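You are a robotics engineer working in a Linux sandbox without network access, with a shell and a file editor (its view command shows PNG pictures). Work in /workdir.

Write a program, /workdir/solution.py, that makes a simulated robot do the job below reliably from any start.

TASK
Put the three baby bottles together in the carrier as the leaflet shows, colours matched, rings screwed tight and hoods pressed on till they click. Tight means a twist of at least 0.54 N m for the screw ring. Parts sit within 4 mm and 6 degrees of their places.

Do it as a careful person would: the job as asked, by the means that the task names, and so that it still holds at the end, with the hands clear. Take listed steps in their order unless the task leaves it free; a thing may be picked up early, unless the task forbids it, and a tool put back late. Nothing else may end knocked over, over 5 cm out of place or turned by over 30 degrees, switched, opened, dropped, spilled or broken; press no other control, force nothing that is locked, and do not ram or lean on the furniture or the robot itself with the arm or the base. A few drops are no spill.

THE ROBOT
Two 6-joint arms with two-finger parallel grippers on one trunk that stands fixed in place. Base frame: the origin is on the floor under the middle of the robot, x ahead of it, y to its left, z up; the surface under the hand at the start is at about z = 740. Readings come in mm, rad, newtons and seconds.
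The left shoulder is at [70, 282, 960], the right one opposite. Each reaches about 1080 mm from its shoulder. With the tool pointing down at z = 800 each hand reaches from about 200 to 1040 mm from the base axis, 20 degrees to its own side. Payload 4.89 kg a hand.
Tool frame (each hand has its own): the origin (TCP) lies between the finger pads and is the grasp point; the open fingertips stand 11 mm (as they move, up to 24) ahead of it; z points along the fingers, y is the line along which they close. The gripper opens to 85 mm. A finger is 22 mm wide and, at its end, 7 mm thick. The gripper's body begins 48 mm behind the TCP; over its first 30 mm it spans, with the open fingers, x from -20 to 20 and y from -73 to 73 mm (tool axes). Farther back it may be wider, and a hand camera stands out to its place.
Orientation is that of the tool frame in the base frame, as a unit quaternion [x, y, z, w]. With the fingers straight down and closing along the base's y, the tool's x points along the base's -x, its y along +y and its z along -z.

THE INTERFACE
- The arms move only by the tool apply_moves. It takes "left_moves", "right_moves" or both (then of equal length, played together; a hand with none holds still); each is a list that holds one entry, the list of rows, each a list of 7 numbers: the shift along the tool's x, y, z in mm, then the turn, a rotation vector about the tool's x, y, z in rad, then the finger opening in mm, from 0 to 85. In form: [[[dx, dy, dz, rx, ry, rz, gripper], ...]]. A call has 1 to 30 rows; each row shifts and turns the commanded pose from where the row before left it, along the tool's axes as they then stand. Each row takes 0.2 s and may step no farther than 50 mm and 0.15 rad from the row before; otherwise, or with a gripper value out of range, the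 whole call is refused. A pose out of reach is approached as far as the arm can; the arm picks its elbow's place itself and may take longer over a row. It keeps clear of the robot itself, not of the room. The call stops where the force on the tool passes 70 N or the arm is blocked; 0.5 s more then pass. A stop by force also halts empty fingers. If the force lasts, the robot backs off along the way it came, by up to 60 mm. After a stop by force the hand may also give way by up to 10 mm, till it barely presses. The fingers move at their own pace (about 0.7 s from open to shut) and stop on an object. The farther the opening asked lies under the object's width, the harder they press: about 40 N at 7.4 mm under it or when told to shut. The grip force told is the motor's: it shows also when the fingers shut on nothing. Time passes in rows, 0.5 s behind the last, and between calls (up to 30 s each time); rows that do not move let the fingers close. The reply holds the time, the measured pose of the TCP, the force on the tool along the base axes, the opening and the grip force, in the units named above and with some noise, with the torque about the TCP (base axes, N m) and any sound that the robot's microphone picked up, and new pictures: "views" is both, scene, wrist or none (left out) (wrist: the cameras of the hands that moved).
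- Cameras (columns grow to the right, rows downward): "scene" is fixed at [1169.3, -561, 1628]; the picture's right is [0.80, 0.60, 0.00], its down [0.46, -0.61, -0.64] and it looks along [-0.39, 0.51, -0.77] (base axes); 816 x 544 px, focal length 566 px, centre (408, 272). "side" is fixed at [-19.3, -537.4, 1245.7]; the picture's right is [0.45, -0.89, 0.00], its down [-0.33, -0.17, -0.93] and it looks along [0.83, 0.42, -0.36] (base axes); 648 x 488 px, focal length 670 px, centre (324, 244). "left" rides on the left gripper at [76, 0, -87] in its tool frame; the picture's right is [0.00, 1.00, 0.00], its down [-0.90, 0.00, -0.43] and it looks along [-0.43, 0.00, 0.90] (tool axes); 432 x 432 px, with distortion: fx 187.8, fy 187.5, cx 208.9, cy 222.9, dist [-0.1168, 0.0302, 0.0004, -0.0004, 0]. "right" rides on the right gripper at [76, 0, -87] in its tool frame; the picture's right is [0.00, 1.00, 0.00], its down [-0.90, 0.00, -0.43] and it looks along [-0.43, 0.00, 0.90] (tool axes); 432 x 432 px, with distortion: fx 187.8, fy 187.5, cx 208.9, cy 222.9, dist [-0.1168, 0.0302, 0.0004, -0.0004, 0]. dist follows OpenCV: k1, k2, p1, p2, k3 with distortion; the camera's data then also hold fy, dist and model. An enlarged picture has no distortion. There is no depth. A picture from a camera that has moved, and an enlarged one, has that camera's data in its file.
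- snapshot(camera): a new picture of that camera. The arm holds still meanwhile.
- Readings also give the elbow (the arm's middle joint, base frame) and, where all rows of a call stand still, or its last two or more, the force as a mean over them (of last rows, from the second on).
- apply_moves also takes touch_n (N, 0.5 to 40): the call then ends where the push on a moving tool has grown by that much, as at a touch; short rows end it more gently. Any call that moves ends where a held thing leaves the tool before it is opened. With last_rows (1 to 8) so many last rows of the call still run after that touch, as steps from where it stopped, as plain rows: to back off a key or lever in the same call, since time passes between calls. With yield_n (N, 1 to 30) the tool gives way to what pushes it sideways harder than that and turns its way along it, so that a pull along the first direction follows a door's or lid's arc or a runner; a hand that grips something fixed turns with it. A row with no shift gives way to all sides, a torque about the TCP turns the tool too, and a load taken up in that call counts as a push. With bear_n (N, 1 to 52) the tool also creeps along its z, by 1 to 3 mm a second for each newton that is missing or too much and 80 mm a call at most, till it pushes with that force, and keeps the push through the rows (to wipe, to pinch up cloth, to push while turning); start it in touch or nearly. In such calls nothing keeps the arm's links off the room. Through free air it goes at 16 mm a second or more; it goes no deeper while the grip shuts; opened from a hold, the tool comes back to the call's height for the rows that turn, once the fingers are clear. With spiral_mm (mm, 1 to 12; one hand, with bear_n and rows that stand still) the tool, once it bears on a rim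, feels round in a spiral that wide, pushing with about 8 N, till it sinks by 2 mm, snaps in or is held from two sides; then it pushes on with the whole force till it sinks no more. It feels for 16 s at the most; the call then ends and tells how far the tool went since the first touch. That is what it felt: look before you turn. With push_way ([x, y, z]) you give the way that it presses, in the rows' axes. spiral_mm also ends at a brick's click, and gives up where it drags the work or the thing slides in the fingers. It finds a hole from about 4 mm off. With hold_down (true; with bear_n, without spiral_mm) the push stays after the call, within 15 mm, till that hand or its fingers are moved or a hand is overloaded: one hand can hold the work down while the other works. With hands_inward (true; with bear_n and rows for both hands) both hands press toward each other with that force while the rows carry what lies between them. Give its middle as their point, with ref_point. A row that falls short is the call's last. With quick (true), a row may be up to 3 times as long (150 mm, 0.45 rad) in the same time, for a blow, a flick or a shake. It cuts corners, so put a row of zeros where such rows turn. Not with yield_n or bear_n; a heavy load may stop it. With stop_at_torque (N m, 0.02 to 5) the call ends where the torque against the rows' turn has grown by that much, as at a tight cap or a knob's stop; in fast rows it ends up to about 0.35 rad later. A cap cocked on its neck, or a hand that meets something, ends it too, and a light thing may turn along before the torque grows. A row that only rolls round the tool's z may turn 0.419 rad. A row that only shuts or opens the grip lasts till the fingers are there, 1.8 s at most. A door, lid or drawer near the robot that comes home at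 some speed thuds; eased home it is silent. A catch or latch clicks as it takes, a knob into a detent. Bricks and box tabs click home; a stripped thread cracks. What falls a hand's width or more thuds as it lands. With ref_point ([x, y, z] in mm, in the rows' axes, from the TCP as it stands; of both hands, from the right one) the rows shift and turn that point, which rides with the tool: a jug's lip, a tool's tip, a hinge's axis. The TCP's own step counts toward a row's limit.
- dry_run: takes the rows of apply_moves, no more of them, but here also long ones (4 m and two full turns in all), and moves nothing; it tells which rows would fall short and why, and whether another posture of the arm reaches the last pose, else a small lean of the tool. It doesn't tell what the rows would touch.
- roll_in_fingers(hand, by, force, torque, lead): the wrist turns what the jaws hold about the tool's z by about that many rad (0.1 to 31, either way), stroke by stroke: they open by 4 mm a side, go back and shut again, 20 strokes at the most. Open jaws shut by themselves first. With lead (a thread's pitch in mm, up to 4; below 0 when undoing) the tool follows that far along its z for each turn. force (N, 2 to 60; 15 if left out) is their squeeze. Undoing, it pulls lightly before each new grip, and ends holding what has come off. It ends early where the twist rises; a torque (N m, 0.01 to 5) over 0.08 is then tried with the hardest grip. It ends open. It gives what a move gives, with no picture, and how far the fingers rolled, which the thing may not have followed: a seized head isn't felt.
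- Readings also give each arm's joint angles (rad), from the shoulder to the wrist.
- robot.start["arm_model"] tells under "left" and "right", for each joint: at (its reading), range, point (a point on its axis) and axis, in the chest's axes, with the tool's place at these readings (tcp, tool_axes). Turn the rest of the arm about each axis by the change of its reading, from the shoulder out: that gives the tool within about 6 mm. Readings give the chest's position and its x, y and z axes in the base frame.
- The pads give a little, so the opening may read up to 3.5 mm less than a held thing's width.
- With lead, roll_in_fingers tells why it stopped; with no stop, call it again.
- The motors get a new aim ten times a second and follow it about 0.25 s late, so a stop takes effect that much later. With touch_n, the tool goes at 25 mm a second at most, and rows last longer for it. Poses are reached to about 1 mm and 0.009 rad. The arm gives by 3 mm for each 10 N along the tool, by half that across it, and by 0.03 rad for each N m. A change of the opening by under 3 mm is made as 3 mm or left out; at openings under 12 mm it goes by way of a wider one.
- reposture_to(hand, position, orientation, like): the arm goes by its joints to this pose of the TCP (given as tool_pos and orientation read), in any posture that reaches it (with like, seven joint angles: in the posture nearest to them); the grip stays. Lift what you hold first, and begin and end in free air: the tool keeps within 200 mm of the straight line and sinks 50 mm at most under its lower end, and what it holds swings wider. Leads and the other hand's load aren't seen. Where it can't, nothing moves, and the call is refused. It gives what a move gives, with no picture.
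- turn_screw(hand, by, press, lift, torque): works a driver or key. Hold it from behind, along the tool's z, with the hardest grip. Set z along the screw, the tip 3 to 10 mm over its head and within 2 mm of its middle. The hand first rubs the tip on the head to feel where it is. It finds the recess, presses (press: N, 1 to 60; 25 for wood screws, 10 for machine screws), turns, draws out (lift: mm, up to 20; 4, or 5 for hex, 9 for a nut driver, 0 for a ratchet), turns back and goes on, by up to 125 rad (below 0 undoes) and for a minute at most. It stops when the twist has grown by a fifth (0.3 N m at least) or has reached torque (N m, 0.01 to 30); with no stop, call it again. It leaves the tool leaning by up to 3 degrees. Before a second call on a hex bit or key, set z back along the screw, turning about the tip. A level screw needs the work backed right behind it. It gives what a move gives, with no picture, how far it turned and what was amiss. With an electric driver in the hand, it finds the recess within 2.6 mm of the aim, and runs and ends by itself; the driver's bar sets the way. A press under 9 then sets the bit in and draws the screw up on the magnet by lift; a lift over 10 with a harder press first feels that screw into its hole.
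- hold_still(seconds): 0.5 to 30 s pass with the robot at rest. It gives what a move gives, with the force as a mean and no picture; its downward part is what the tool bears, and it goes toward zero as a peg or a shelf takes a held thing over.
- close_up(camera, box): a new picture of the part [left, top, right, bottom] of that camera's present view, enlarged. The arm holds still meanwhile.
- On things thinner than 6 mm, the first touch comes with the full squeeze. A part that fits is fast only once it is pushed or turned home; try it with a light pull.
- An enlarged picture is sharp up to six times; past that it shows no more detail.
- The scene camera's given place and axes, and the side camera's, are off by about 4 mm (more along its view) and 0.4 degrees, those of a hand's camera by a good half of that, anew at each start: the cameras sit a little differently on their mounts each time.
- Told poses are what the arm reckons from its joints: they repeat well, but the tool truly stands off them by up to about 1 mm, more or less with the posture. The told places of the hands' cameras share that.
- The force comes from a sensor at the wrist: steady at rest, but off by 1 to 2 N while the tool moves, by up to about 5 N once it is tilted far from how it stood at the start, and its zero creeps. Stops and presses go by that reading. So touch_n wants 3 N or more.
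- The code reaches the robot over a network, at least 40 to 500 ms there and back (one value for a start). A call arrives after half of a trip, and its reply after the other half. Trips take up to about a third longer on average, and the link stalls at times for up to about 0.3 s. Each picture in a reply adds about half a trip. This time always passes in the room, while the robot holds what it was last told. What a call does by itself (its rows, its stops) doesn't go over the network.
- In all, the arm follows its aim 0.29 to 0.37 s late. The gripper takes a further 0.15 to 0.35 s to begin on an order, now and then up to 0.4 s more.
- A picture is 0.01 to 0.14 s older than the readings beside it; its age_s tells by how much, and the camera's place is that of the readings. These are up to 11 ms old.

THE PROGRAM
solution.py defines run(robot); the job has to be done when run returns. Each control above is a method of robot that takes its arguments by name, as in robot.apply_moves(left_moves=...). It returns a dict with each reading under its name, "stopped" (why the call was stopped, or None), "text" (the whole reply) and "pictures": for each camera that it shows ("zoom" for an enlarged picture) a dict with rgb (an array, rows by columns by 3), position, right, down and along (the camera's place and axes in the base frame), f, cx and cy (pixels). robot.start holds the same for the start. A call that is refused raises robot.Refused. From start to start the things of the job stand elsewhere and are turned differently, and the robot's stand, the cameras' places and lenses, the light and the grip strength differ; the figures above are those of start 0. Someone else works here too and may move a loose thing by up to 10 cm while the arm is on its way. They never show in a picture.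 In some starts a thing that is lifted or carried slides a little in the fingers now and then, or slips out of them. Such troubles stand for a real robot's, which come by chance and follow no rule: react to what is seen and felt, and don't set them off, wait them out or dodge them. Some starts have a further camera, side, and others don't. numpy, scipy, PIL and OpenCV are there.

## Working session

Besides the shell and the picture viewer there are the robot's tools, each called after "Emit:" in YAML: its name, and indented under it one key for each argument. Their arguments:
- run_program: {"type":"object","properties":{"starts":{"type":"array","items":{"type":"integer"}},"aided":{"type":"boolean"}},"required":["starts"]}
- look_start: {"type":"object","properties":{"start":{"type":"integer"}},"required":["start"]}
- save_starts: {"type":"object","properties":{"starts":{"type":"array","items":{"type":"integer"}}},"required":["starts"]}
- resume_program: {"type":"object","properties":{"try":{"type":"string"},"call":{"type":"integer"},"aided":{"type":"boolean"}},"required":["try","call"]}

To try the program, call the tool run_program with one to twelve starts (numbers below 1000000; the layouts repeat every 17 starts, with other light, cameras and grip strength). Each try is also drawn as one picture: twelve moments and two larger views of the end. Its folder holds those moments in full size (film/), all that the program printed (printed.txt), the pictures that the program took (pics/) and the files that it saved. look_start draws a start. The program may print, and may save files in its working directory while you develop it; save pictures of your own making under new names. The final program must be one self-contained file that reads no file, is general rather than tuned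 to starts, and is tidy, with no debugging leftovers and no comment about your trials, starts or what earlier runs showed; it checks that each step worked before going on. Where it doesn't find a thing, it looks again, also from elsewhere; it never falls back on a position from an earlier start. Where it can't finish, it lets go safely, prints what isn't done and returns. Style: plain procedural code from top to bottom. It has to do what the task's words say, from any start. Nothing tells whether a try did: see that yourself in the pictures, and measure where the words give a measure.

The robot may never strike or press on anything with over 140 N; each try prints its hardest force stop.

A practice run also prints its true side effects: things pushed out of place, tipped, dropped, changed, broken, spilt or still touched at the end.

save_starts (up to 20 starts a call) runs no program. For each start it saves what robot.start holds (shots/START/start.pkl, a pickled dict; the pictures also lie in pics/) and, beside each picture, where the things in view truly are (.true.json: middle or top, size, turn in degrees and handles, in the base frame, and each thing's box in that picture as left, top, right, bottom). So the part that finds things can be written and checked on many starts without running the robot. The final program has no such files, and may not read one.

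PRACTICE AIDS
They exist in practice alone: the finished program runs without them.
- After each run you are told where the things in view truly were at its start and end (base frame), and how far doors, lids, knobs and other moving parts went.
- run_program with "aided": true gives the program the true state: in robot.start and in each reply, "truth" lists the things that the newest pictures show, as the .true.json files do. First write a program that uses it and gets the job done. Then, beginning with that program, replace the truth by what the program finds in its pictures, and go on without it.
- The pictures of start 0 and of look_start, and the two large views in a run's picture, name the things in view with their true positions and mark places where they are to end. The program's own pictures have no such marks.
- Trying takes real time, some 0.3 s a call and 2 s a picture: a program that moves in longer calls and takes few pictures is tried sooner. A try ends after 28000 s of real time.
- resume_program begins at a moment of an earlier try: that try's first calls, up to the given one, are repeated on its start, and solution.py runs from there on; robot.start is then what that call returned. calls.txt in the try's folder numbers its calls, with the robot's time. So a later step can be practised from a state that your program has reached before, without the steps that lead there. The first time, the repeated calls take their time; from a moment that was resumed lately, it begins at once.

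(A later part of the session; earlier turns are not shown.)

View /workdir/dev/m0.png

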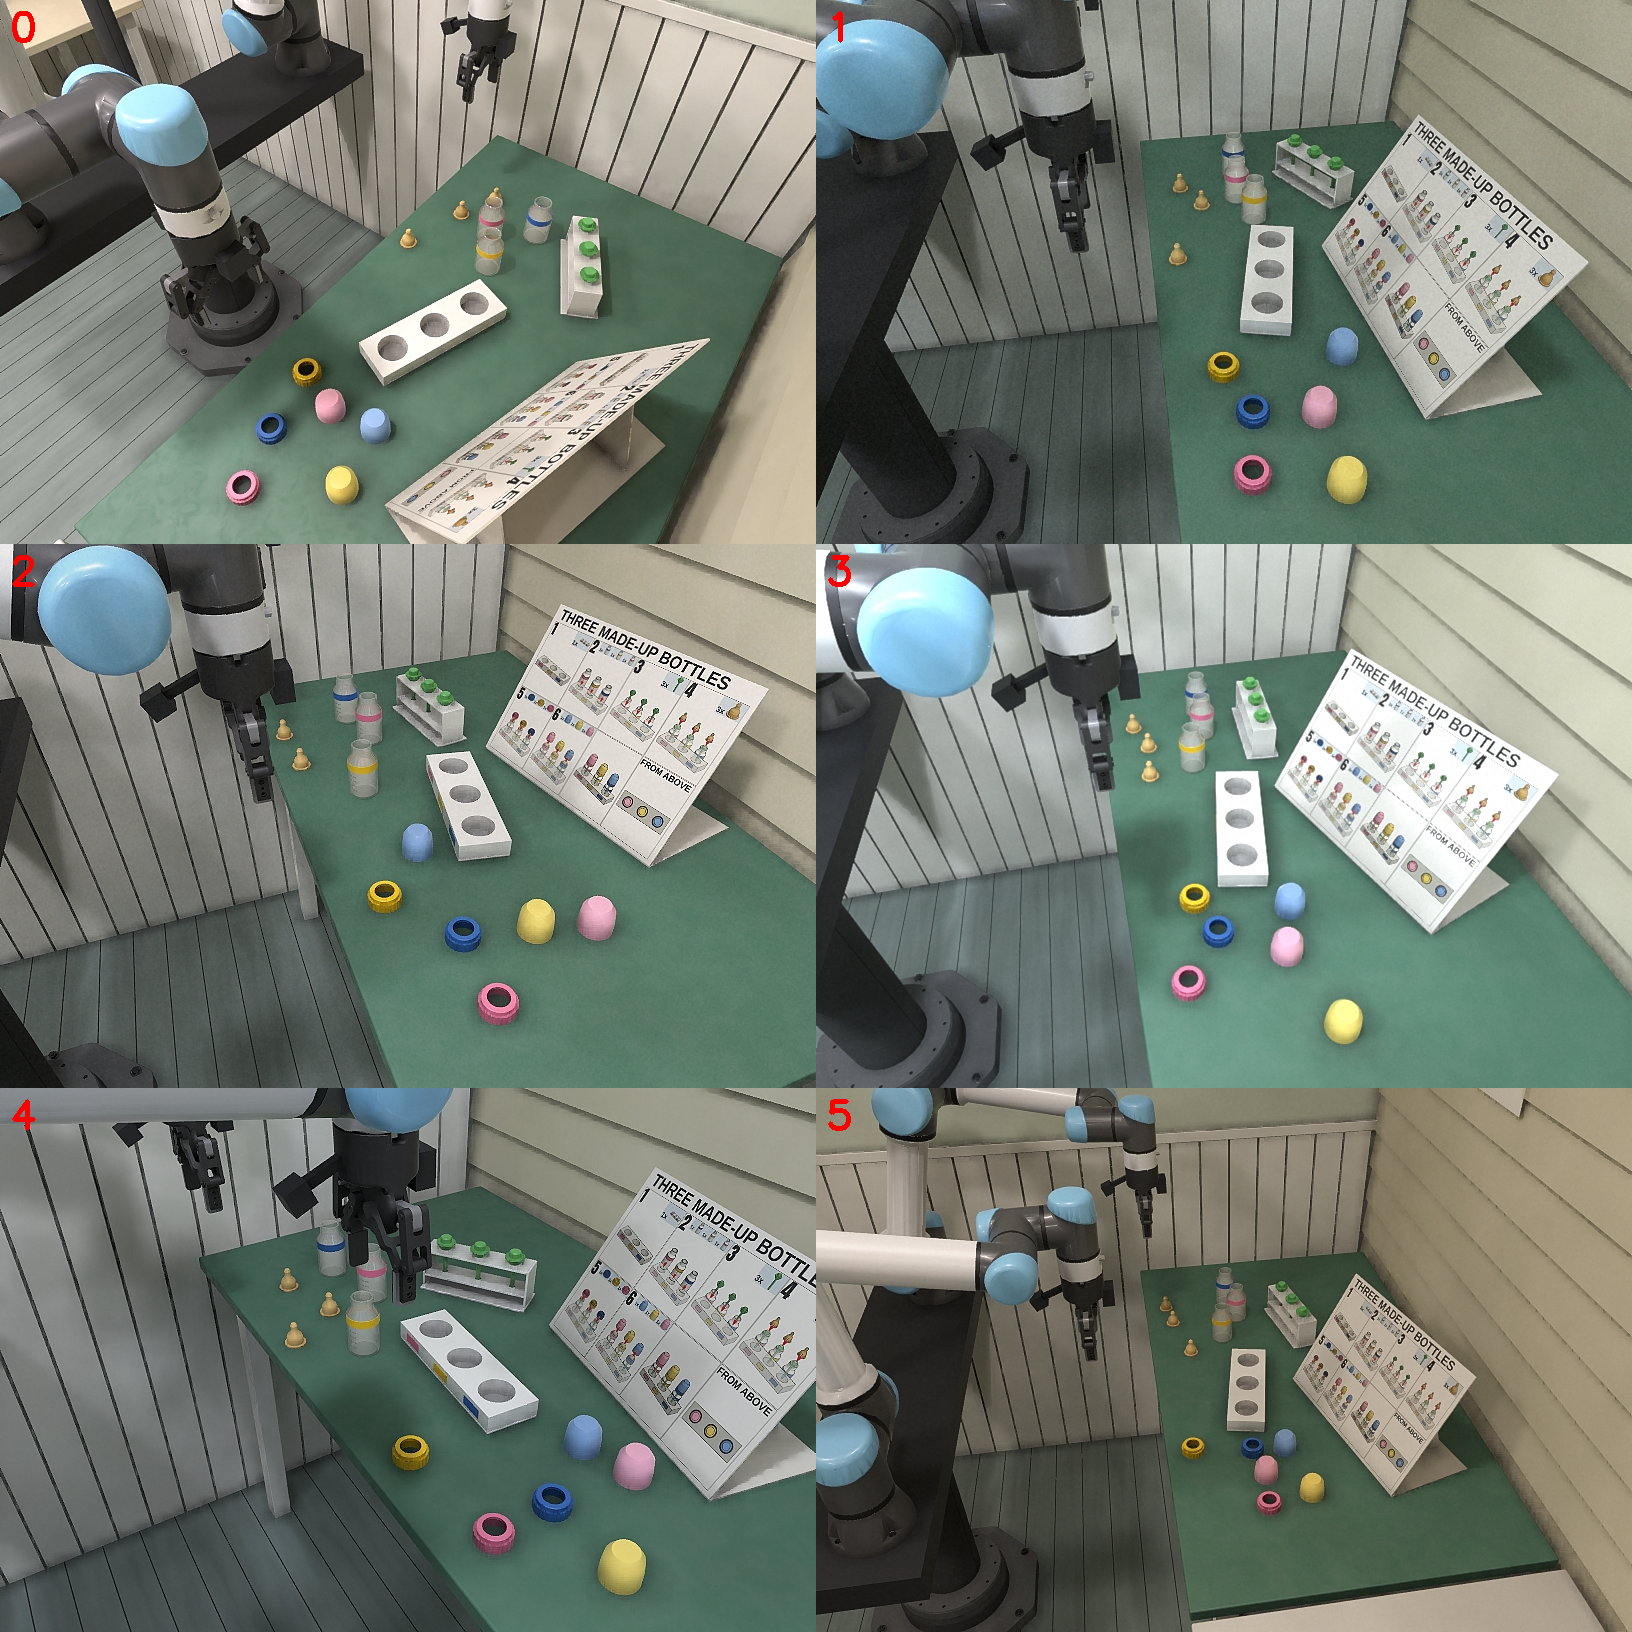

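View /workdir/dev/m1.png

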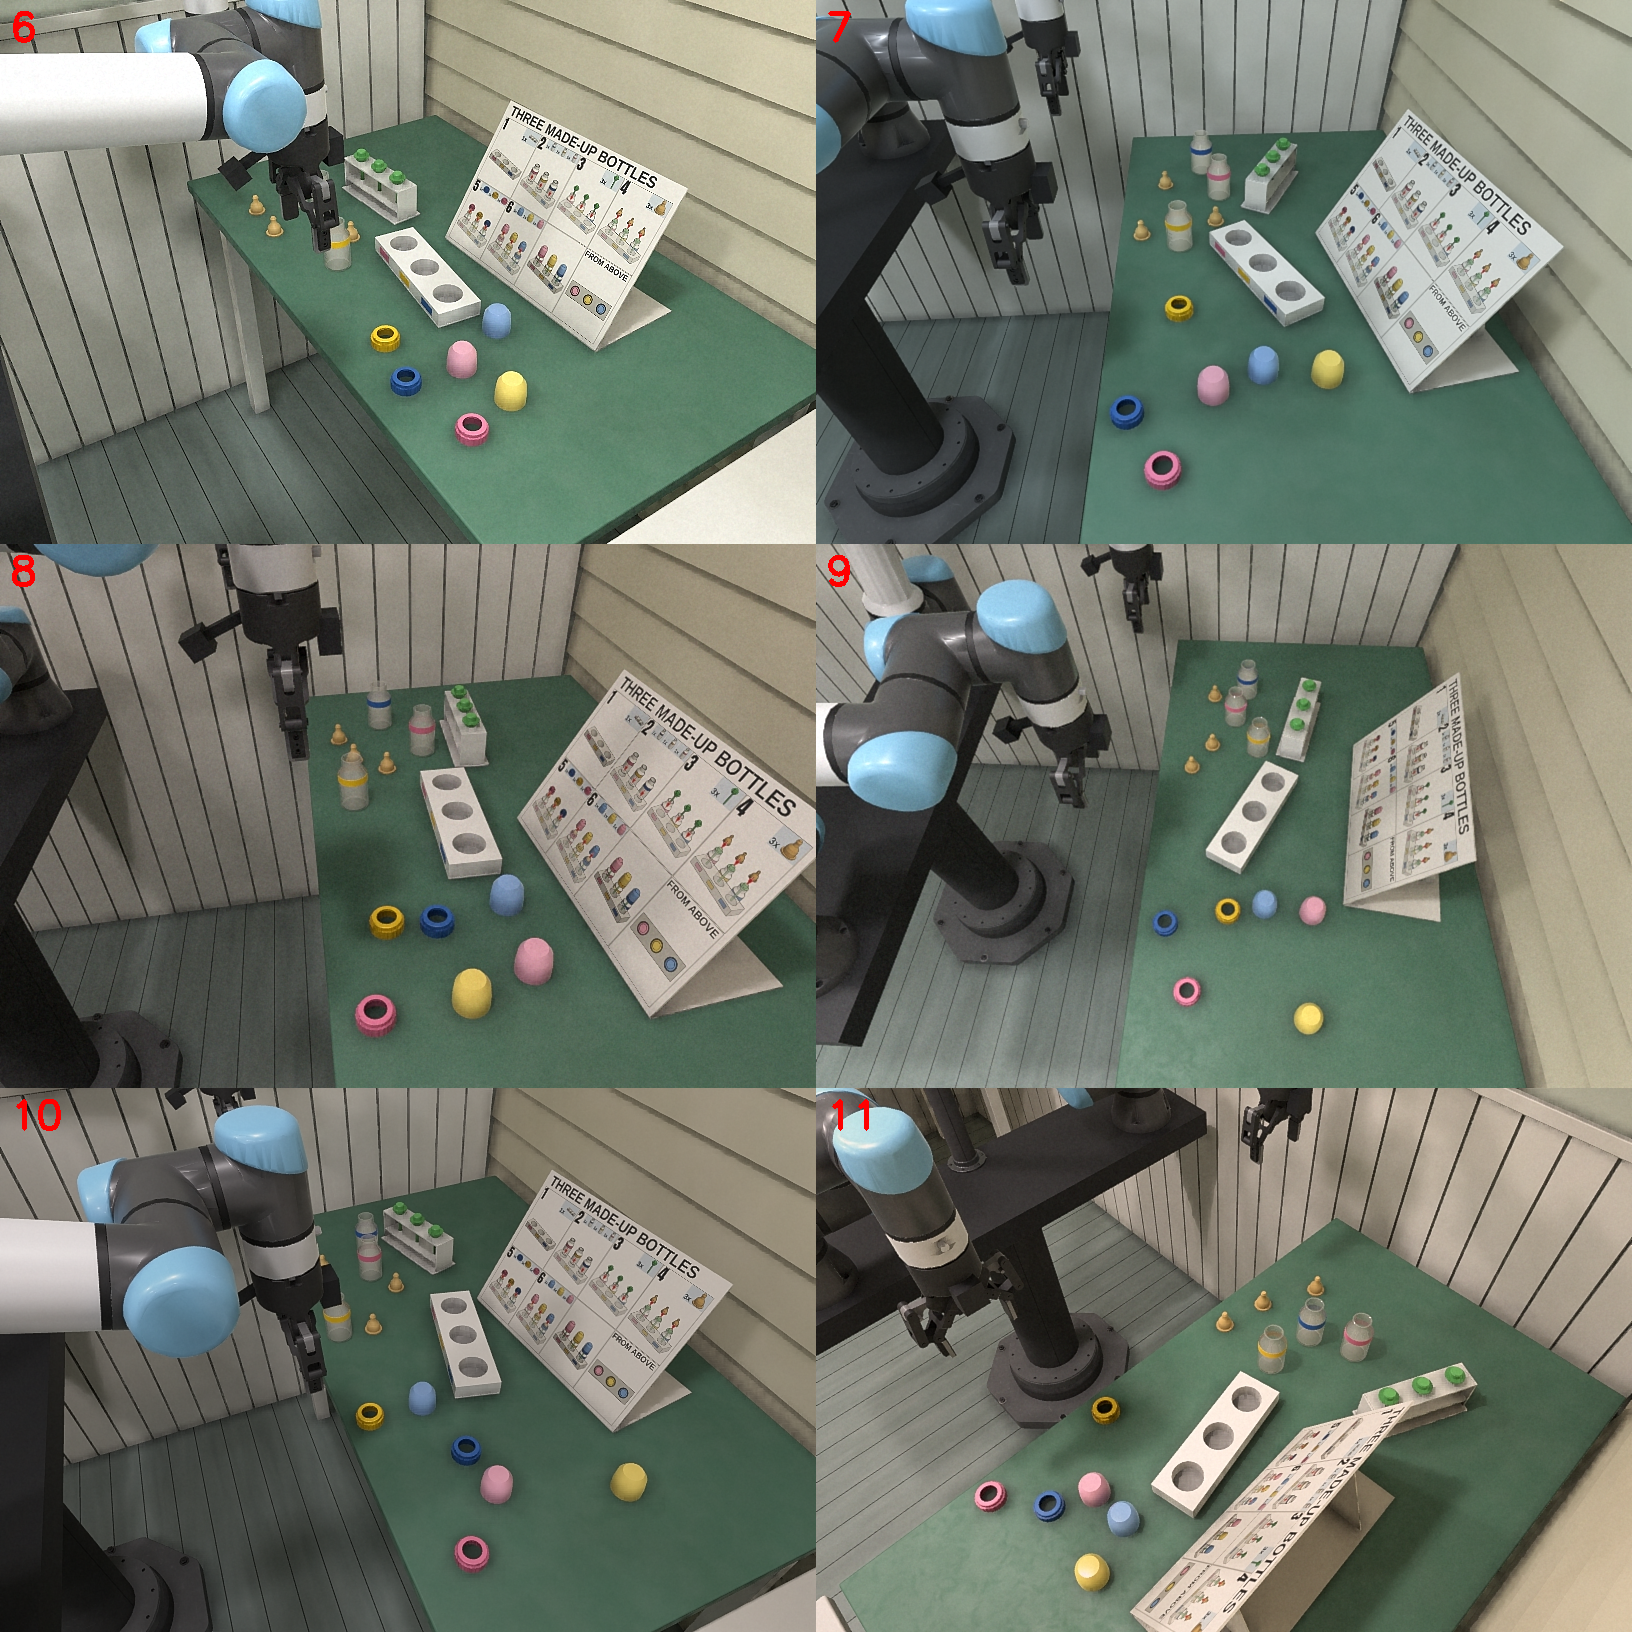

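View /workdir/dev/m2.png

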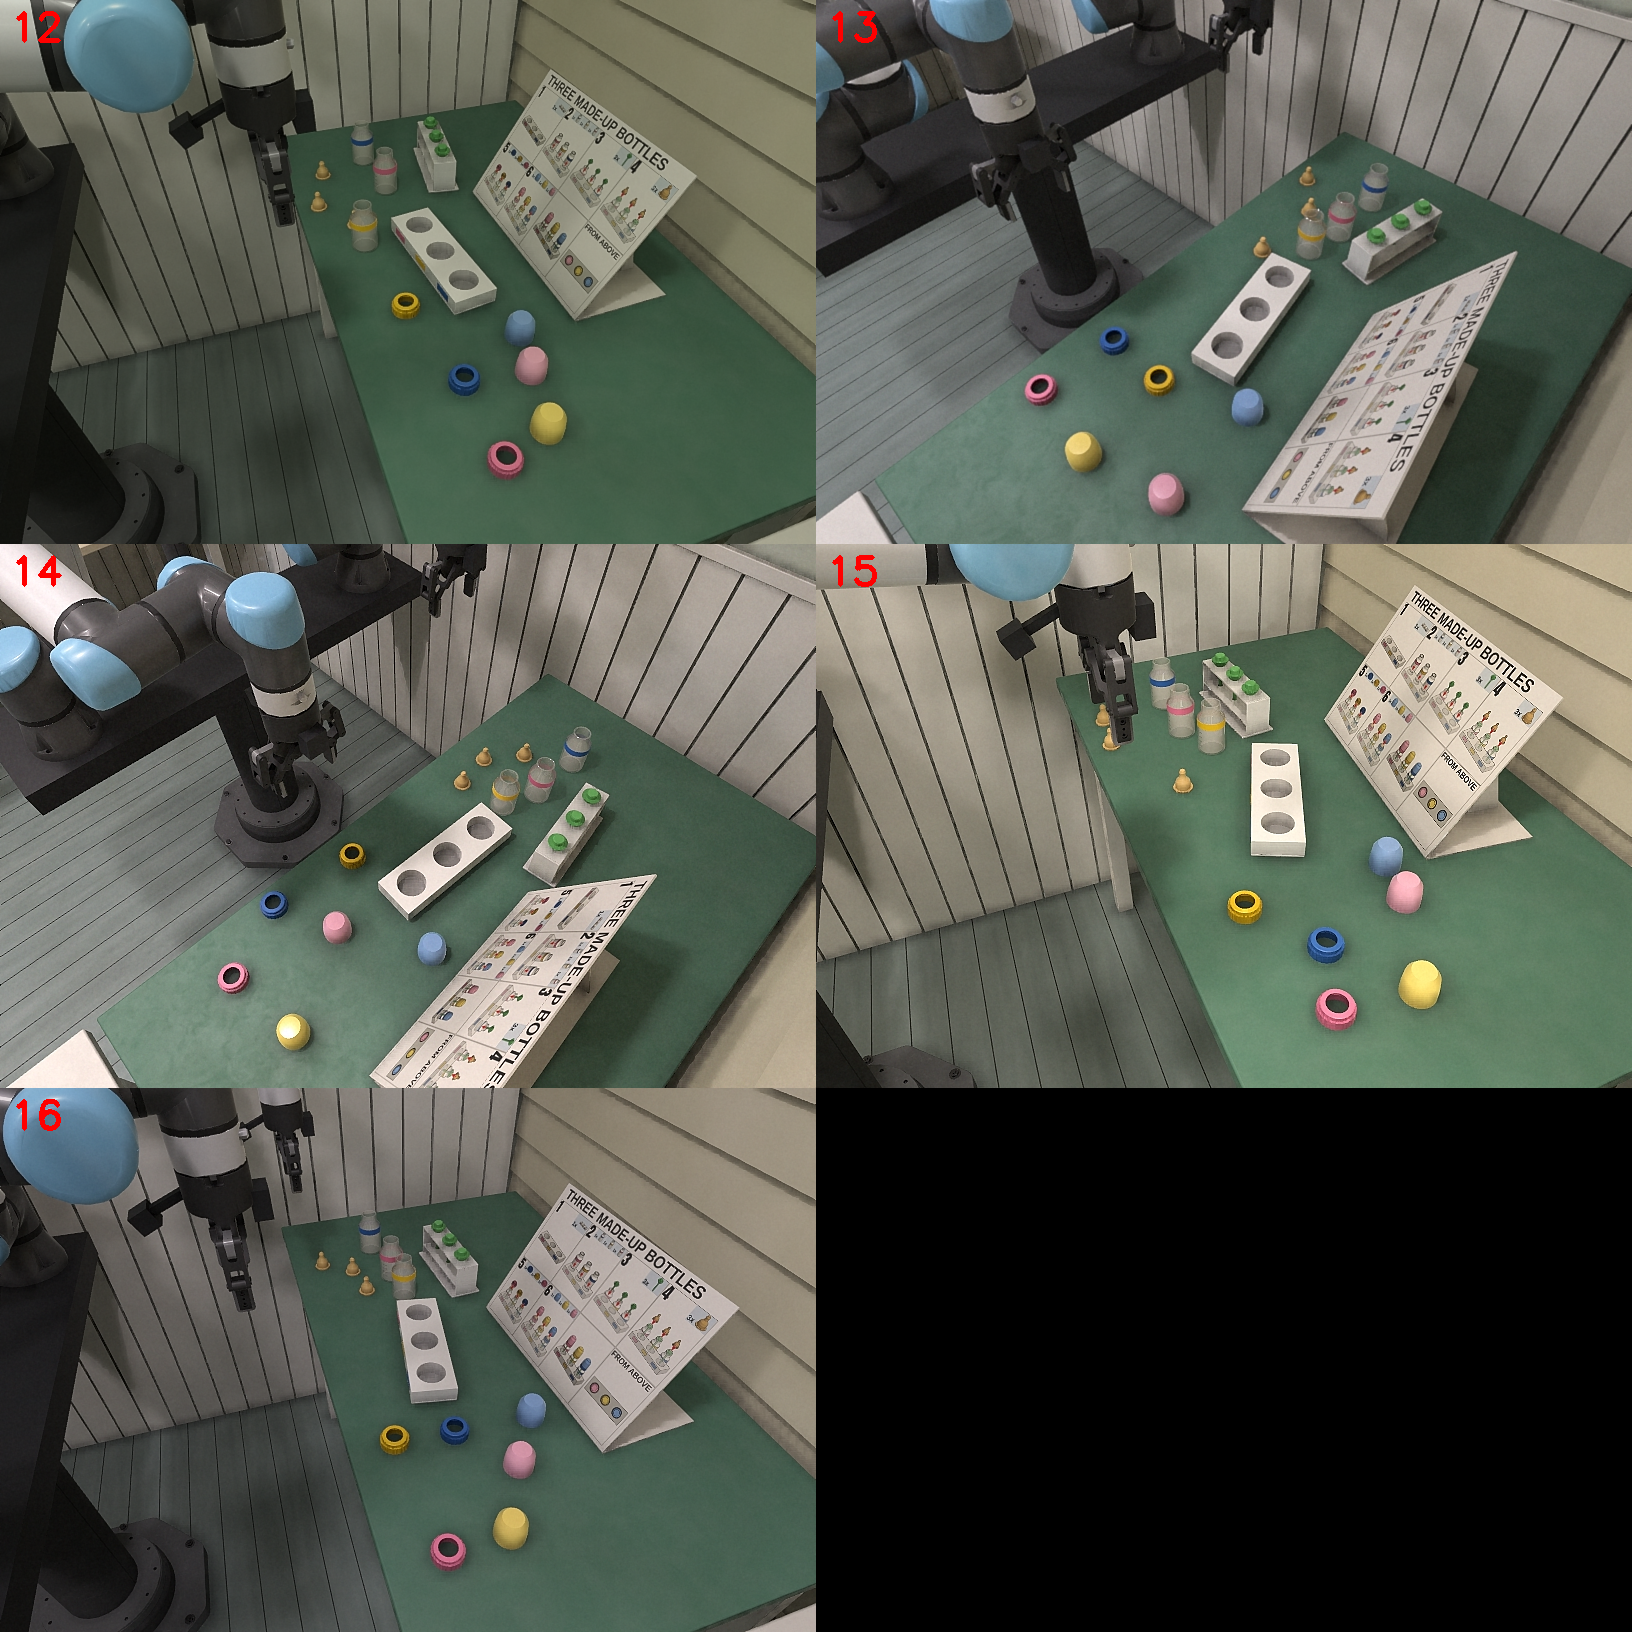

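```bash
cd /workdir; cat > dev/tab.py <<'E'
import json, numpy as np
for s in range(17):
    T={}
    for c in ['scene','side','left','right']:
        for t in json.load(open(f'shots/{s}/pics/000_{c}.true.json'))['things']:
            T[(t['name'],tuple(t['centre']))]=t
    out={}
    for (n,c),t in T.items(): out.setdefault(n,[]).append((int(c[0]),int(c[1]))+((int(t['yaw']),) if n in('bottle carrier',) else ()))
    print(s,{k.split()[-1]:v for k,v in out.items()}, set(t['foot_top_z'][0] for t in T.values()))
E
python3 dev/tab.py
cat > solution.py <<'E'
import numpy as np, cv2
def run(robot):
    def z(cam, box, name):
        r=robot.close_up(camera=cam, box=box)
        p=r['pictures']['zoom']
        print(name, p['rgb'].shape, {k:v for k,v in p.items() if k!='rgb'})
        cv2.imwrite(name+'.png', p['rgb'][:,:,::-1])
    z('scene',[480,50,780,330],'leaf')
    z('scene',[520,80,660,200],'leaf1')
    z('scene',[620,110,760,240],'leaf2')
    z('scene',[480,130,620,260],'leaf3')
    z('scene',[560,190,700,320],'leaf4')
    z('scene',[380,110,480,210],'rack')
    z('scene',[270,120,400,260],'bott')
    z('scene',[420,200,520,320],'carr')
    z('scene',[430,340,570,490],'ring')
    r=robot.close_up(camera='left', box=[150,150,250,250]); print(r['text']); p=r['pictures']['zoom']; print(p['rgb'].shape, {k:v for k,v in p.items() if k!='rgb'})
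    r=robot.snapshot(camera='left'); print(r['text'])
    print(dir(robot))
E
```

```text
0 {'carrier': [(850, -61, -110)], 'bottle': [(796, 217), (839, 140), (875, 277)], 'tube': [(971, 286), (1001, 229), (1031, 171)], 'teat': [(748, 320), (711, 238), (669, 98)], 'ring': [(783, -469), (721, -264), (747, -376)], 'hood': [(801, -290), (903, -376), (883, -272)]} {740.0, 751.0}
1 {'carrier': [(830, -72, -105)], 'bottle': [(820, 219), (842, 133), (833, 327)], 'tube': [(970, 302), (1000, 244), (1029, 186)], 'teat': [(702, 281), (740, 203), (671, 23)], 'ring': [(723, -453), (714, -266), (743, -355)], 'hood': [(838, -370), (841, -485), (906, -263)]} {740.0, 751.0}
2 {'carrier': [(904, -76, -102)], 'bottle': [(825, 212), (757, 38), (807, 316)], 'tube': [(956, 299), (964, 235), (973, 170)], 'teat': [(663, 290), (671, 166), (788, 119)], 'ring': [(769, -459), (701, -238), (777, -343)], 'hood': [(957, -390), (876, -366), (786, -152)]} {740.0, 751.0}
3 {'carrier': [(848, -85, -102)], 'bottle': [(844, 231), (801, 124), (851, 320)], 'tube': [(967, 280), (962, 215), (957, 150)], 'teat': [(697, 288), (719, 208), (709, 111)], 'ring': [(694, -375), (733, -227), (756, -299)], 'hood': [(851, -355), (888, -486), (882, -275)]} {740.0, 751.0}
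4 {'carrier': [(848, -58, -94)], 'bottle': [(842, 220), (750, 86), (823, 343)], 'tube': [(980, 191), (1015, 136), (1051, 82)], 'teat': [(727, 334), (753, 216), (662, 161)], 'ring': [(694, -338), (682, -169), (785, -337)], 'hood': [(910, -351), (782, -456), (891, -276)]} {740.0, 751.0}
5 {'carrier': [(831, -87, -102)], 'bottle': [(861, 238), (808, 149), (846, 325)], 'tube': [(985, 237), (998, 174), (1011, 110)], 'teat': [(677, 317), (688, 240), (720, 100)], 'ring': [(809, -442), (678, -259), (806, -281)], 'hood': [(820, -360), (902, -424), (877, -287)]} {740.0, 751.0}
6 {'carrier': [(870, -87, -96)], 'bottle': [(819, 232), (758, 50), (791, 306)], 'tube': [(945, 281), (951, 216), (958, 151)], 'teat': [(706, 324), (702, 224), (827, 121)], 'ring': [(720, -440), (717, -197), (692, -302)], 'hood': [(789, -317), (811, -416), (897, -270)]} {740.0, 751.0}
7 {'carrier': [(906, -57, -64)], 'bottle': [(839, 230), (748, 47), (804, 348)], 'tube': [(995, 306), (963, 249), (932, 193)], 'teat': [(715, 282), (826, 127), (668, 87)], 'ring': [(723, -453), (746, -145), (667, -358)], 'hood': [(798, -324), (979, -305), (879, -290)]} {740.0, 751.0}
8 {'carrier': [(867, -40, -92)], 'bottle': [(858, 222), (699, 59), (788, 353)], 'tube': [(956, 308), (952, 243), (948, 178)], 'teat': [(692, 301), (715, 212), (776, 167)], 'ring': [(676, -400), (712, -251), (783, -262)], 'hood': [(891, -363), (798, -397), (894, -239)]} {740.0, 751.0}
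9 {'carrier': [(847, -54, -118)], 'bottle': [(796, 237), (853, 142), (823, 331)], 'tube': [(973, 279), (956, 216), (940, 153)], 'teat': [(740, 315), (698, 83), (743, 153)], 'ring': [(730, -435), (798, -276), (676, -307)], 'hood': [(967, -270), (951, -471), (872, -261)]} {740.0, 751.0}
10 {'carrier': [(899, -75, -105)], 'bottle': [(814, 221), (685, 55), (840, 311)], 'tube': [(934, 332), (952, 270), (969, 207)], 'teat': [(722, 289), (851, 157), (755, 46)], 'ring': [(712, -474), (666, -178), (787, -309)], 'hood': [(798, -391), (991, -469), (764, -183)]} {740.0, 751.0}
11 {'carrier': [(858, -75, -78)], 'bottle': [(896, 255), (802, 118), (811, 221)], 'tube': [(1080, 282), (1053, 223), (1026, 164)], 'teat': [(738, 328), (688, 218), (672, 123)], 'ring': [(665, -415), (667, -176), (747, -355)], 'hood': [(779, -286), (884, -370), (852, -283)]} {740.0, 751.0}
12 {'carrier': [(848, -65, -83)], 'bottle': [(824, 213), (726, 35), (810, 350)], 'tube': [(973, 325), (963, 261), (953, 197)], 'teat': [(702, 316), (666, 195), (726, 106)], 'ring': [(782, -485), (747, -160), (782, -341)], 'hood': [(890, -357), (864, -457), (909, -280)]} {740.0, 751.0}
13 {'carrier': [(841, -64, -80)], 'bottle': [(824, 220), (809, 139), (822, 342)], 'tube': [(942, 312), (930, 248), (918, 185)], 'teat': [(673, 315), (740, 234), (741, 76)], 'ring': [(683, -409), (810, -267), (696, -267)], 'hood': [(954, -385), (820, -427), (950, -208)]} {740.0, 751.0}
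14 {'carrier': [(819, -40, -93)], 'bottle': [(836, 216), (806, 140), (838, 335)], 'tube': [(941, 225), (949, 161), (958, 96)], 'teat': [(752, 280), (698, 207), (709, 125)], 'ring': [(725, -460), (685, -162), (663, -332)], 'hood': [(780, -279), (865, -441), (923, -186)]} {740.0, 751.0}
15 {'carrier': [(879, -59, -115)], 'bottle': [(806, 214), (840, 140), (809, 330)], 'tube': [(930, 313), (935, 249), (940, 184)], 'teat': [(675, 313), (666, 224), (748, 45)], 'ring': [(766, -461), (731, -264), (804, -368)], 'hood': [(952, -335), (879, -476), (968, -261)]} {740.0, 751.0}
16 {'carrier': [(822, -56, -102)], 'bottle': [(837, 221), (841, 140), (821, 351)], 'tube': [(967, 263), (970, 198), (973, 134)], 'teat': [(690, 315), (754, 268), (766, 183)], 'ring': [(713, -466), (700, -253), (803, -265)], 'hood': [(877, -360), (811, -465), (944, -272)]} {740.0, 751.0}
```

Emit:
run_program:
  starts: [2]

```text
start 2: the program ran to its end; ended at 3 s after 11 calls; force stops 0; side effects: none; picture: runs/002_start2/film.png
truly, at the start (base frame, mm): bottle carrier middle [904.0, -76.0, 757.0], turned -102.0 degrees; vented bottle middle [825.0, 212.0, 790.0], turned -77.0 degrees; vent tube middle [956.0, 299.0, 795.0], turned -82.0 degrees; latex teat middle [663.0, 290.0, 759.0], turned -102.0 degrees; vented bottle middle [757.0, 38.0, 790.0], turned -74.0 degrees; vent tube middle [964.0, 235.0, 795.0], turned -82.0 degrees; latex teat middle [671.0, 166.0, 759.0], turned -73.0 degrees; vented bottle middle [807.0, 316.0, 790.0], turned -71.0 degrees; vent tube middle [973.0, 170.0, 795.0], turned -82.0 degrees; latex teat middle [788.0, 119.0, 759.0], turned -92.0 degrees; screw ring middle [769.0, -459.0, 750.0], turned -114.0 degrees; bottle hood middle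 [957.0, -390.0, 763.0], turned -98.0 degrees; screw ring middle [701.0, -238.0, 750.0], turned -69.0 degrees; bottle hood middle [876.0, -366.0, 763.0], turned -67.0 degrees; screw ring middle [777.0, -343.0, 750.0], turned -87.0 degrees; bottle hood middle [786.0, -152.0, 763.0], turned -117.0 degrees
truly, at the end (base frame, mm): bottle carrier middle [904.0, -76.0, 757.0], turned -102.0 degrees; vented bottle middle [825.0, 212.0, 790.0], turned -77.0 degrees; vent tube middle [956.0, 299.0, 795.0], turned -82.0 degrees; latex teat middle [663.0, 290.0, 759.0], turned -102.0 degrees; vented bottle middle [757.0, 38.0, 790.0], turned -74.0 degrees; vent tube middle [964.0, 235.0, 795.0], turned -82.0 degrees; latex teat middle [671.0, 166.0, 759.0], turned -73.0 degrees; vented bottle middle [807.0, 316.0, 790.0], turned -71.0 degrees; vent tube middle [973.0, 170.0, 795.0], turned -82.0 degrees; latex teat middle [788.0, 119.0, 759.0], turned -92.0 degrees; screw ring middle [769.0, -459.0, 750.0], turned -114.0 degrees; bottle hood middle [957.0, -390.0, 763.0], turned -98.0 degrees; screw ring middle [701.0, -238.0, 750.0], turned -69.0 degrees; bottle hood middle [876.0, -366.0, 763.0], turned -67.0 degrees; screw ring middle [777.0, -343.0, 750.0], turned -87.0 degrees; bottle hood middle [786.0, -152.0, 763.0], turned -117.0 degrees
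': array([ 0.9335, -0.3586,  0.    ]), 'down': array([-0.2165, -0.5637, -0.7971]), 'along': array([ 0.2858,  0.7441, -0.6038]), 'f': 2546.2, 'cx': -772.1, 'cy': 677.9, 'age_s': 0.118}
leaf3 (544, 816, 3) {'position': array([ 508.1, -832.6, 1373.4]), 'right': array([ 0.9335, -0.3586,  0.    ]), 'down': array([-0.2165, -0.5637, -0.7971]), 'along': array([ 0.2858,  0.7441, -0.6038]), 'f': 2546.2, 'cx': -186.2, 'cy': 594.2, 'age_s': 0.067}
leaf4 (544, 816, 3) {'position': array([ 508.1, -832.6, 1373.4]), 'right': array([ 0.9335, -0.3586,  0.    ]), 'down': array([-0.2165, -0.5637, -0.7971]), 'along': array([ 0.2858,  0.7441, -0.6038]), 'f': 2546.2, 'cx': -521.0, 'cy': 343.1, 'age_s': 0.091}
rack (544, 816, 3) {'position': array([ 508.1, -832.6, 1373.4]), 'right': array([ 0.9335, -0.3586,  0.    ]), 'down': array([-0.2165, -0.5637, -0.7971]), 'along': array([ 0.2858,  0.7441, -0.6038]), 'f': 3310.0, 'cx': 288.3, 'cy': 881.3, 'age_s': 0.116}
bott (544, 816, 3) {'position': array([ 508.1, -832.6, 1373.4]), 'right': array([ 0.9335, -0.3586,  0.    ]), 'down': array([-0.2165, -0.5637, -0.7971]), 'along': array([ 0.2858,  0.7441, -0.6038]), 'f': 2364.3, 'cx': 691.7, 'cy': 590.6, 'age_s': 0.064}
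carr (544, 816, 3) {'position': array([ 508.1, -832.6, 1373.4]), 'right': array([ 0.9335, -0.3586,  0.    ]), 'down': array([-0.2165, -0.5637, -0.7971]), 'along': array([ 0.2858,  0.7441, -0.6038]), 'f': 2758.3, 'cx': 126.9, 'cy': 326.4, 'age_s': 0.099}
ring (544, 816, 3) {'position': array([ 508.1, -832.6, 1373.4]), 'right': array([ 0.9335, -0.3586,  0.    ]), 'down': array([-0.2165, -0.5637, -0.7971]), 'along': array([ 0.2858,  0.7441, -0.6038]), 'f': 2206.7, 'cx': 74.3, 'cy': -246.6, 'age_s': 0.114}
4.20 times; it has an f, cx and cy of its own
(432, 432, 3) {'position': array([ 560.8,  229.1, 1131.8]), 'right': array([ 1.8e-03,  1.0e+00, -4.0e-04]), 'down': array([ 0.902 , -0.0015,  0.4316]), 'along': array([ 0.4315, -0.0012, -0.902 ]), 'f': 789.5, 'cx': 254.7, 'cy': 316.3, 'age_s': 0.029}
taken
['Refused', '__class__', '__copy__', '__deepcopy__', '__delattr__', '__dict__', '__dir__', '__doc__', '__eq__', '__firstlineno__', '__format__', '__ge__', '__getattr__', '__getattribute__', '__getstate__', '__gt__', '__hash__', '__init__', '__init_subclass__', '__le__', '__lt__', '__module__', '__ne__', '__new__', '__reduce__', '__reduce_ex__', '__repr__', '__setattr__', '__sizeof__', '__static_attributes__', '__str__', '__subclasshook__', '__weakref__', '_answer', '_n', 'start']
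```

```bash
cd /workdir; ls runs/002_start2 runs/002_start2/*/; cat runs/002_start2/calls.txt; cd runs/002_start2; python3 -c "
import cv2,numpy as np,glob,os
f=lambda n: cv2.imread(glob.glob('**/'+n+'.png',recursive=True)[0])
cv2.imwrite('/workdir/dev/a.png',np.vstack([np.hstack([f('leaf1'),f('leaf2')]),np.hstack([f('leaf3'),f('leaf4')])]))
cv2.imwrite('/workdir/dev/b.png',np.vstack([np.hstack([f('rack'),f('bott')]),np.hstack([f('carr'),f('ring')])]))
"
```

```text
runs/002_start2:
bott.png
calls.txt
carr.png
film
film.png
leaf.png
leaf1.png
leaf2.png
leaf3.png
leaf4.png
pics
printed.txt
rack.png
ring.png
solution.py

runs/002_start2/film/:
00_0s.png
01_0s.png
02_0s.png
03_0s.png
04_0s.png
05_0s.png
06_3s.png
07_3s.png
08_3s.png
09_3s.png
10_3s.png
11_3s.png

runs/002_start2/pics/:
000_left.json
000_left.png
000_right.json
000_right.png
000_scene.json
000_scene.png
000_side.json
000_side.png
001_zoom.json
001_zoom.png
002_zoom.json
002_zoom.png
003_zoom.json
003_zoom.png
004_zoom.json
004_zoom.png
005_zoom.json
005_zoom.png
006_zoom.json
006_zoom.png
007_zoom.json
007_zoom.png
008_zoom.json
008_zoom.png
009_zoom.json
009_zoom.png
010_zoom.json
010_zoom.png
011_left.json
011_left.png
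1 0.1 s close_up
2 0.4 s close_up
3 0.7 s close_up
4 1.0 s close_up
5 1.3 s close_up
6 1.6 s close_up
7 1.8 s close_up
8 2.1 s close_up
9 2.4 s close_up
10 2.7 s close_up
11 3.0 s snapshot
```

View /workdir/dev/a.png

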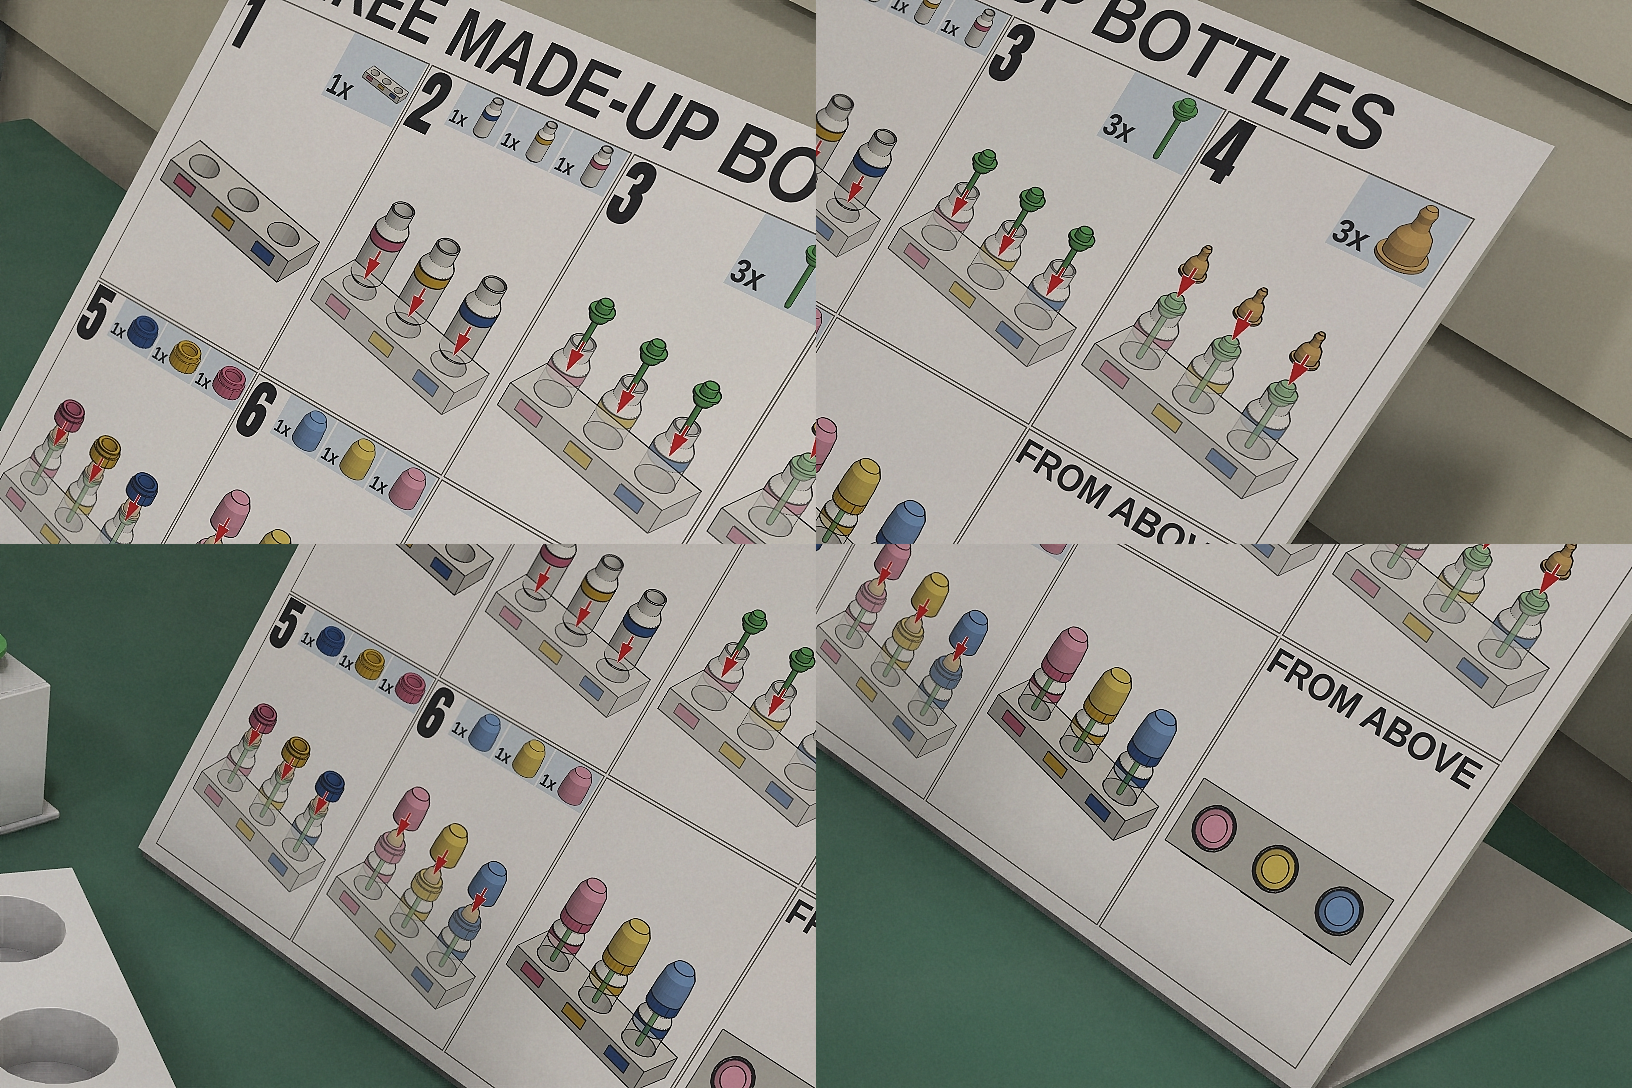

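View /workdir/dev/b.png

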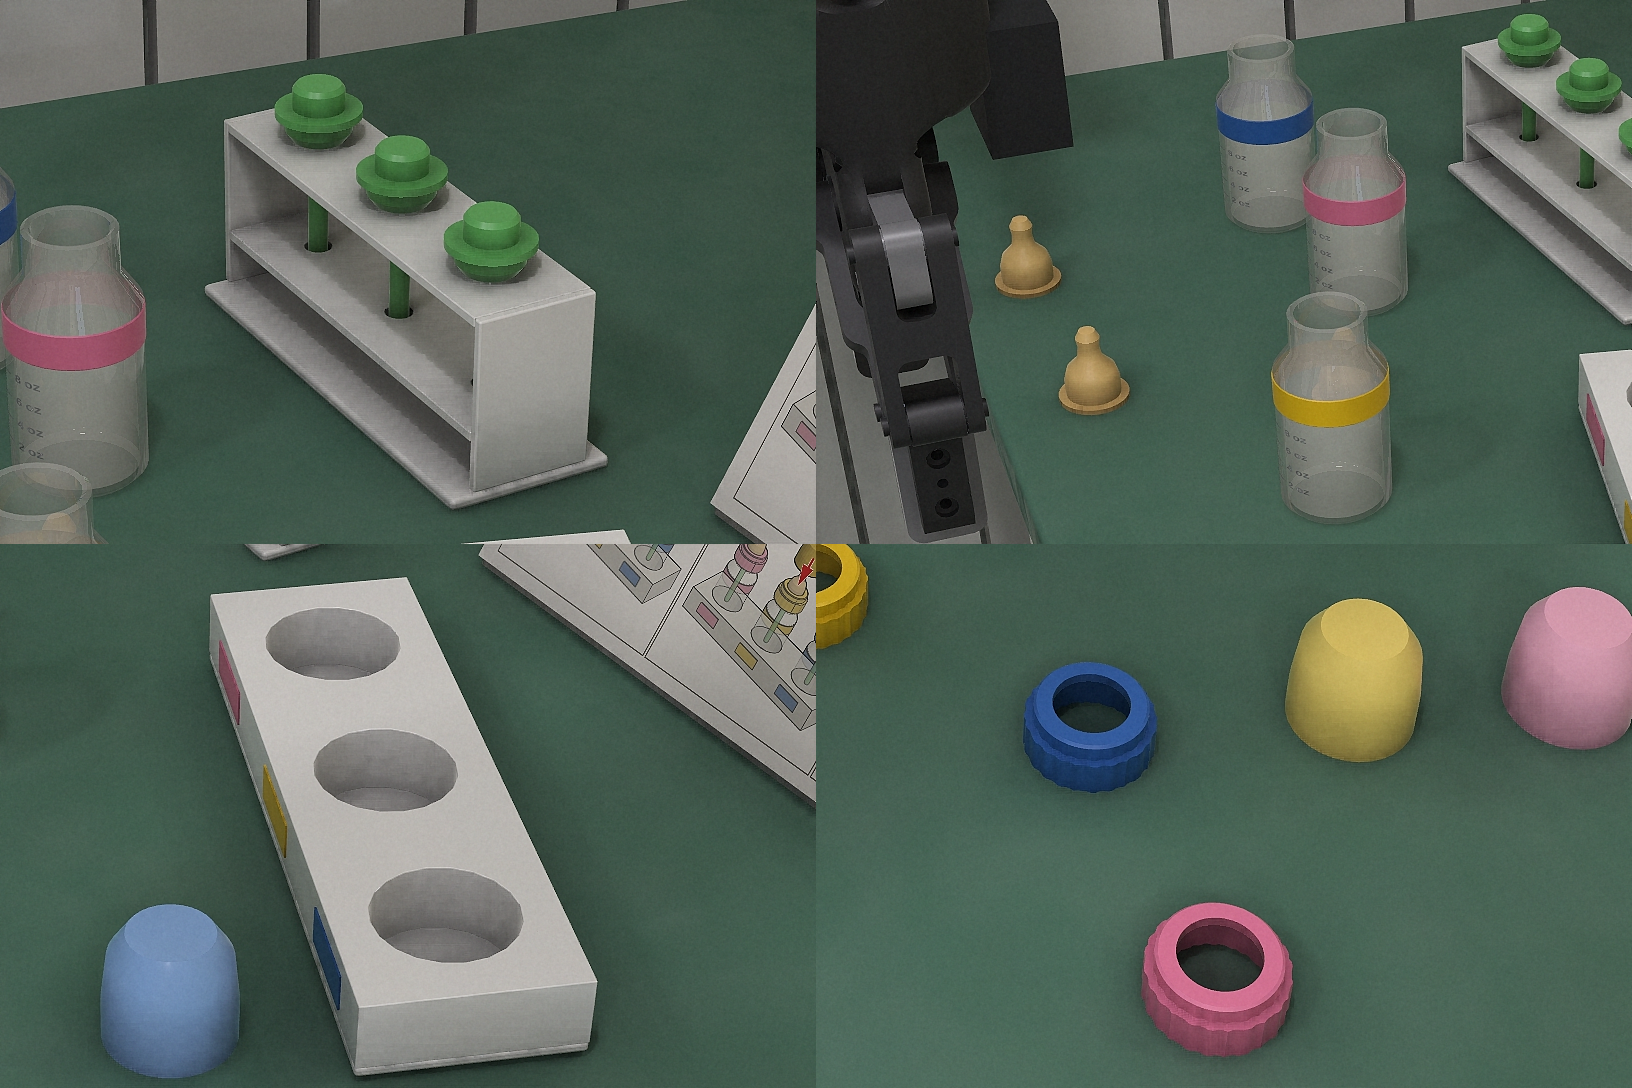

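```bash
cd /workdir; cat > dev/truth.py <<'E'
import json, numpy as np
def truth(s):
    T={}
    for c in ['scene','side','left','right']:
        for t in json.load(open(f'/workdir/shots/{s}/pics/000_{c}.true.json'))['things']:
            T[(t['name'],tuple(t['centre']))]=t
    out={}
    for (n,c),t in T.items(): out.setdefault(n.split()[-1],[]).append(t)
    return out
E
cat > dev/reach.py <<'E'
import pickle, numpy as np, sys
sys.path.insert(0,'dev')
from truth import truth
m=pickle.load(open('shots/0/start.pkl','rb'))['arm_model']['left']
P=np.array(m['point']);A=np.array(m['axis'])
def perp(v,a): return np.linalg.norm(v-a*(v@a))
print('upper',perp(P[3]-P[1],A[1]),'fore',perp(P[4]-P[3],A[1]),'off',(P[6]-P[0])@A[1],'d5',(P[6]-P[5])@A[5],'d6',P[5][2]-m['tcp'][2])
L=np.array([60,420]);R=np.array([60,-420])
for s in range(17):
    T=truth(s); c=T['carrier'][0]; a=np.radians(c['yaw']); u=np.array([np.cos(a),np.sin(a)])
    W=[np.array(c['centre'][:2])+k*88*u for k in(-1,0,1)]
    d=lambda p,b:int(np.linalg.norm(np.array(p[:2])-b))
    print(s,'wells L',[d(w,L) for w in W],'R',[d(w,R) for w in W],'tube',[d(t['centre'],L) for t in T['tube']],'bot',[d(t['centre'],L) for t in T['bottle']],'hood',[d(t['centre'],R) for t in T['hood']])
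E
python3 dev/reach.py
```

```text
upper 424.9435665183552 fore 391.9840349469736 off -133.92662000000004 d5 100.01314000000006 d6 242.0
0 wells L [911, 924, 946] R [931, 867, 808] tube [920, 960, 1002] bot [763, 827, 827] hood [752, 844, 836]
1 wells L [891, 913, 944] R [903, 844, 792] tube [917, 956, 996] bot [786, 833, 778] hood [779, 783, 860]
2 wells L [954, 978, 1010] R [963, 911, 865] tube [904, 922, 946] bot [792, 794, 754] hood [897, 817, 773]
3 wells L [908, 935, 970] R [909, 856, 808] tube [917, 925, 936] bot [806, 797, 797] hood [793, 830, 834]
4 wells L [884, 921, 965] R [912, 867, 828] tube [948, 996, 1047] bot [807, 766, 766] hood [852, 722, 843]
5 wells L [894, 922, 958] R [893, 839, 792] tube [942, 969, 1000] bot [821, 795, 791] hood [762, 842, 827]
6 wells L [920, 955, 997] R [920, 875, 837] tube [895, 914, 937] bot [781, 790, 739] hood [736, 751, 850]
7 wells L [900, 971, 1044] R [920, 920, 929] tube [941, 919, 901] bot [801, 782, 747] hood [744, 926, 829]
8 wells L [891, 928, 972] R [935, 891, 855] tube [902, 909, 920] bot [822, 733, 731] hood [832, 738, 853]
9 wells L [918, 918, 927] R [939, 867, 799] tube [923, 918, 919] bot [758, 840, 768] hood [919, 892, 827]
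10 wells L [954, 974, 1001] R [963, 907, 856] tube [878, 904, 933] bot [779, 723, 787] hood [738, 932, 742]
11 wells L [880, 939, 1001] R [890, 869, 856] tube [1029, 1012, 999] bot [852, 801, 776] hood [731, 825, 803]
12 wells L [873, 925, 982] R [894, 864, 842] tube [917, 916, 920] bot [791, 769, 753] hood [832, 804, 860]
13 wells L [862, 918, 979] R [884, 858, 840] tube [888, 886, 889] bot [789, 799, 765] hood [894, 760, 914]
14 wells L [849, 887, 932] R [895, 848, 808] tube [902, 925, 954] bot [802, 796, 782] hood [733, 805, 894]
15 wells L [944, 948, 960] R [962, 895, 830] tube [876, 891, 911] bot [773, 828, 754] hood [896, 820, 921]
16 wells L [872, 898, 932] R [900, 844, 793] tube [920, 936, 956] bot [802, 829, 764] hood [819, 752, 896]
```

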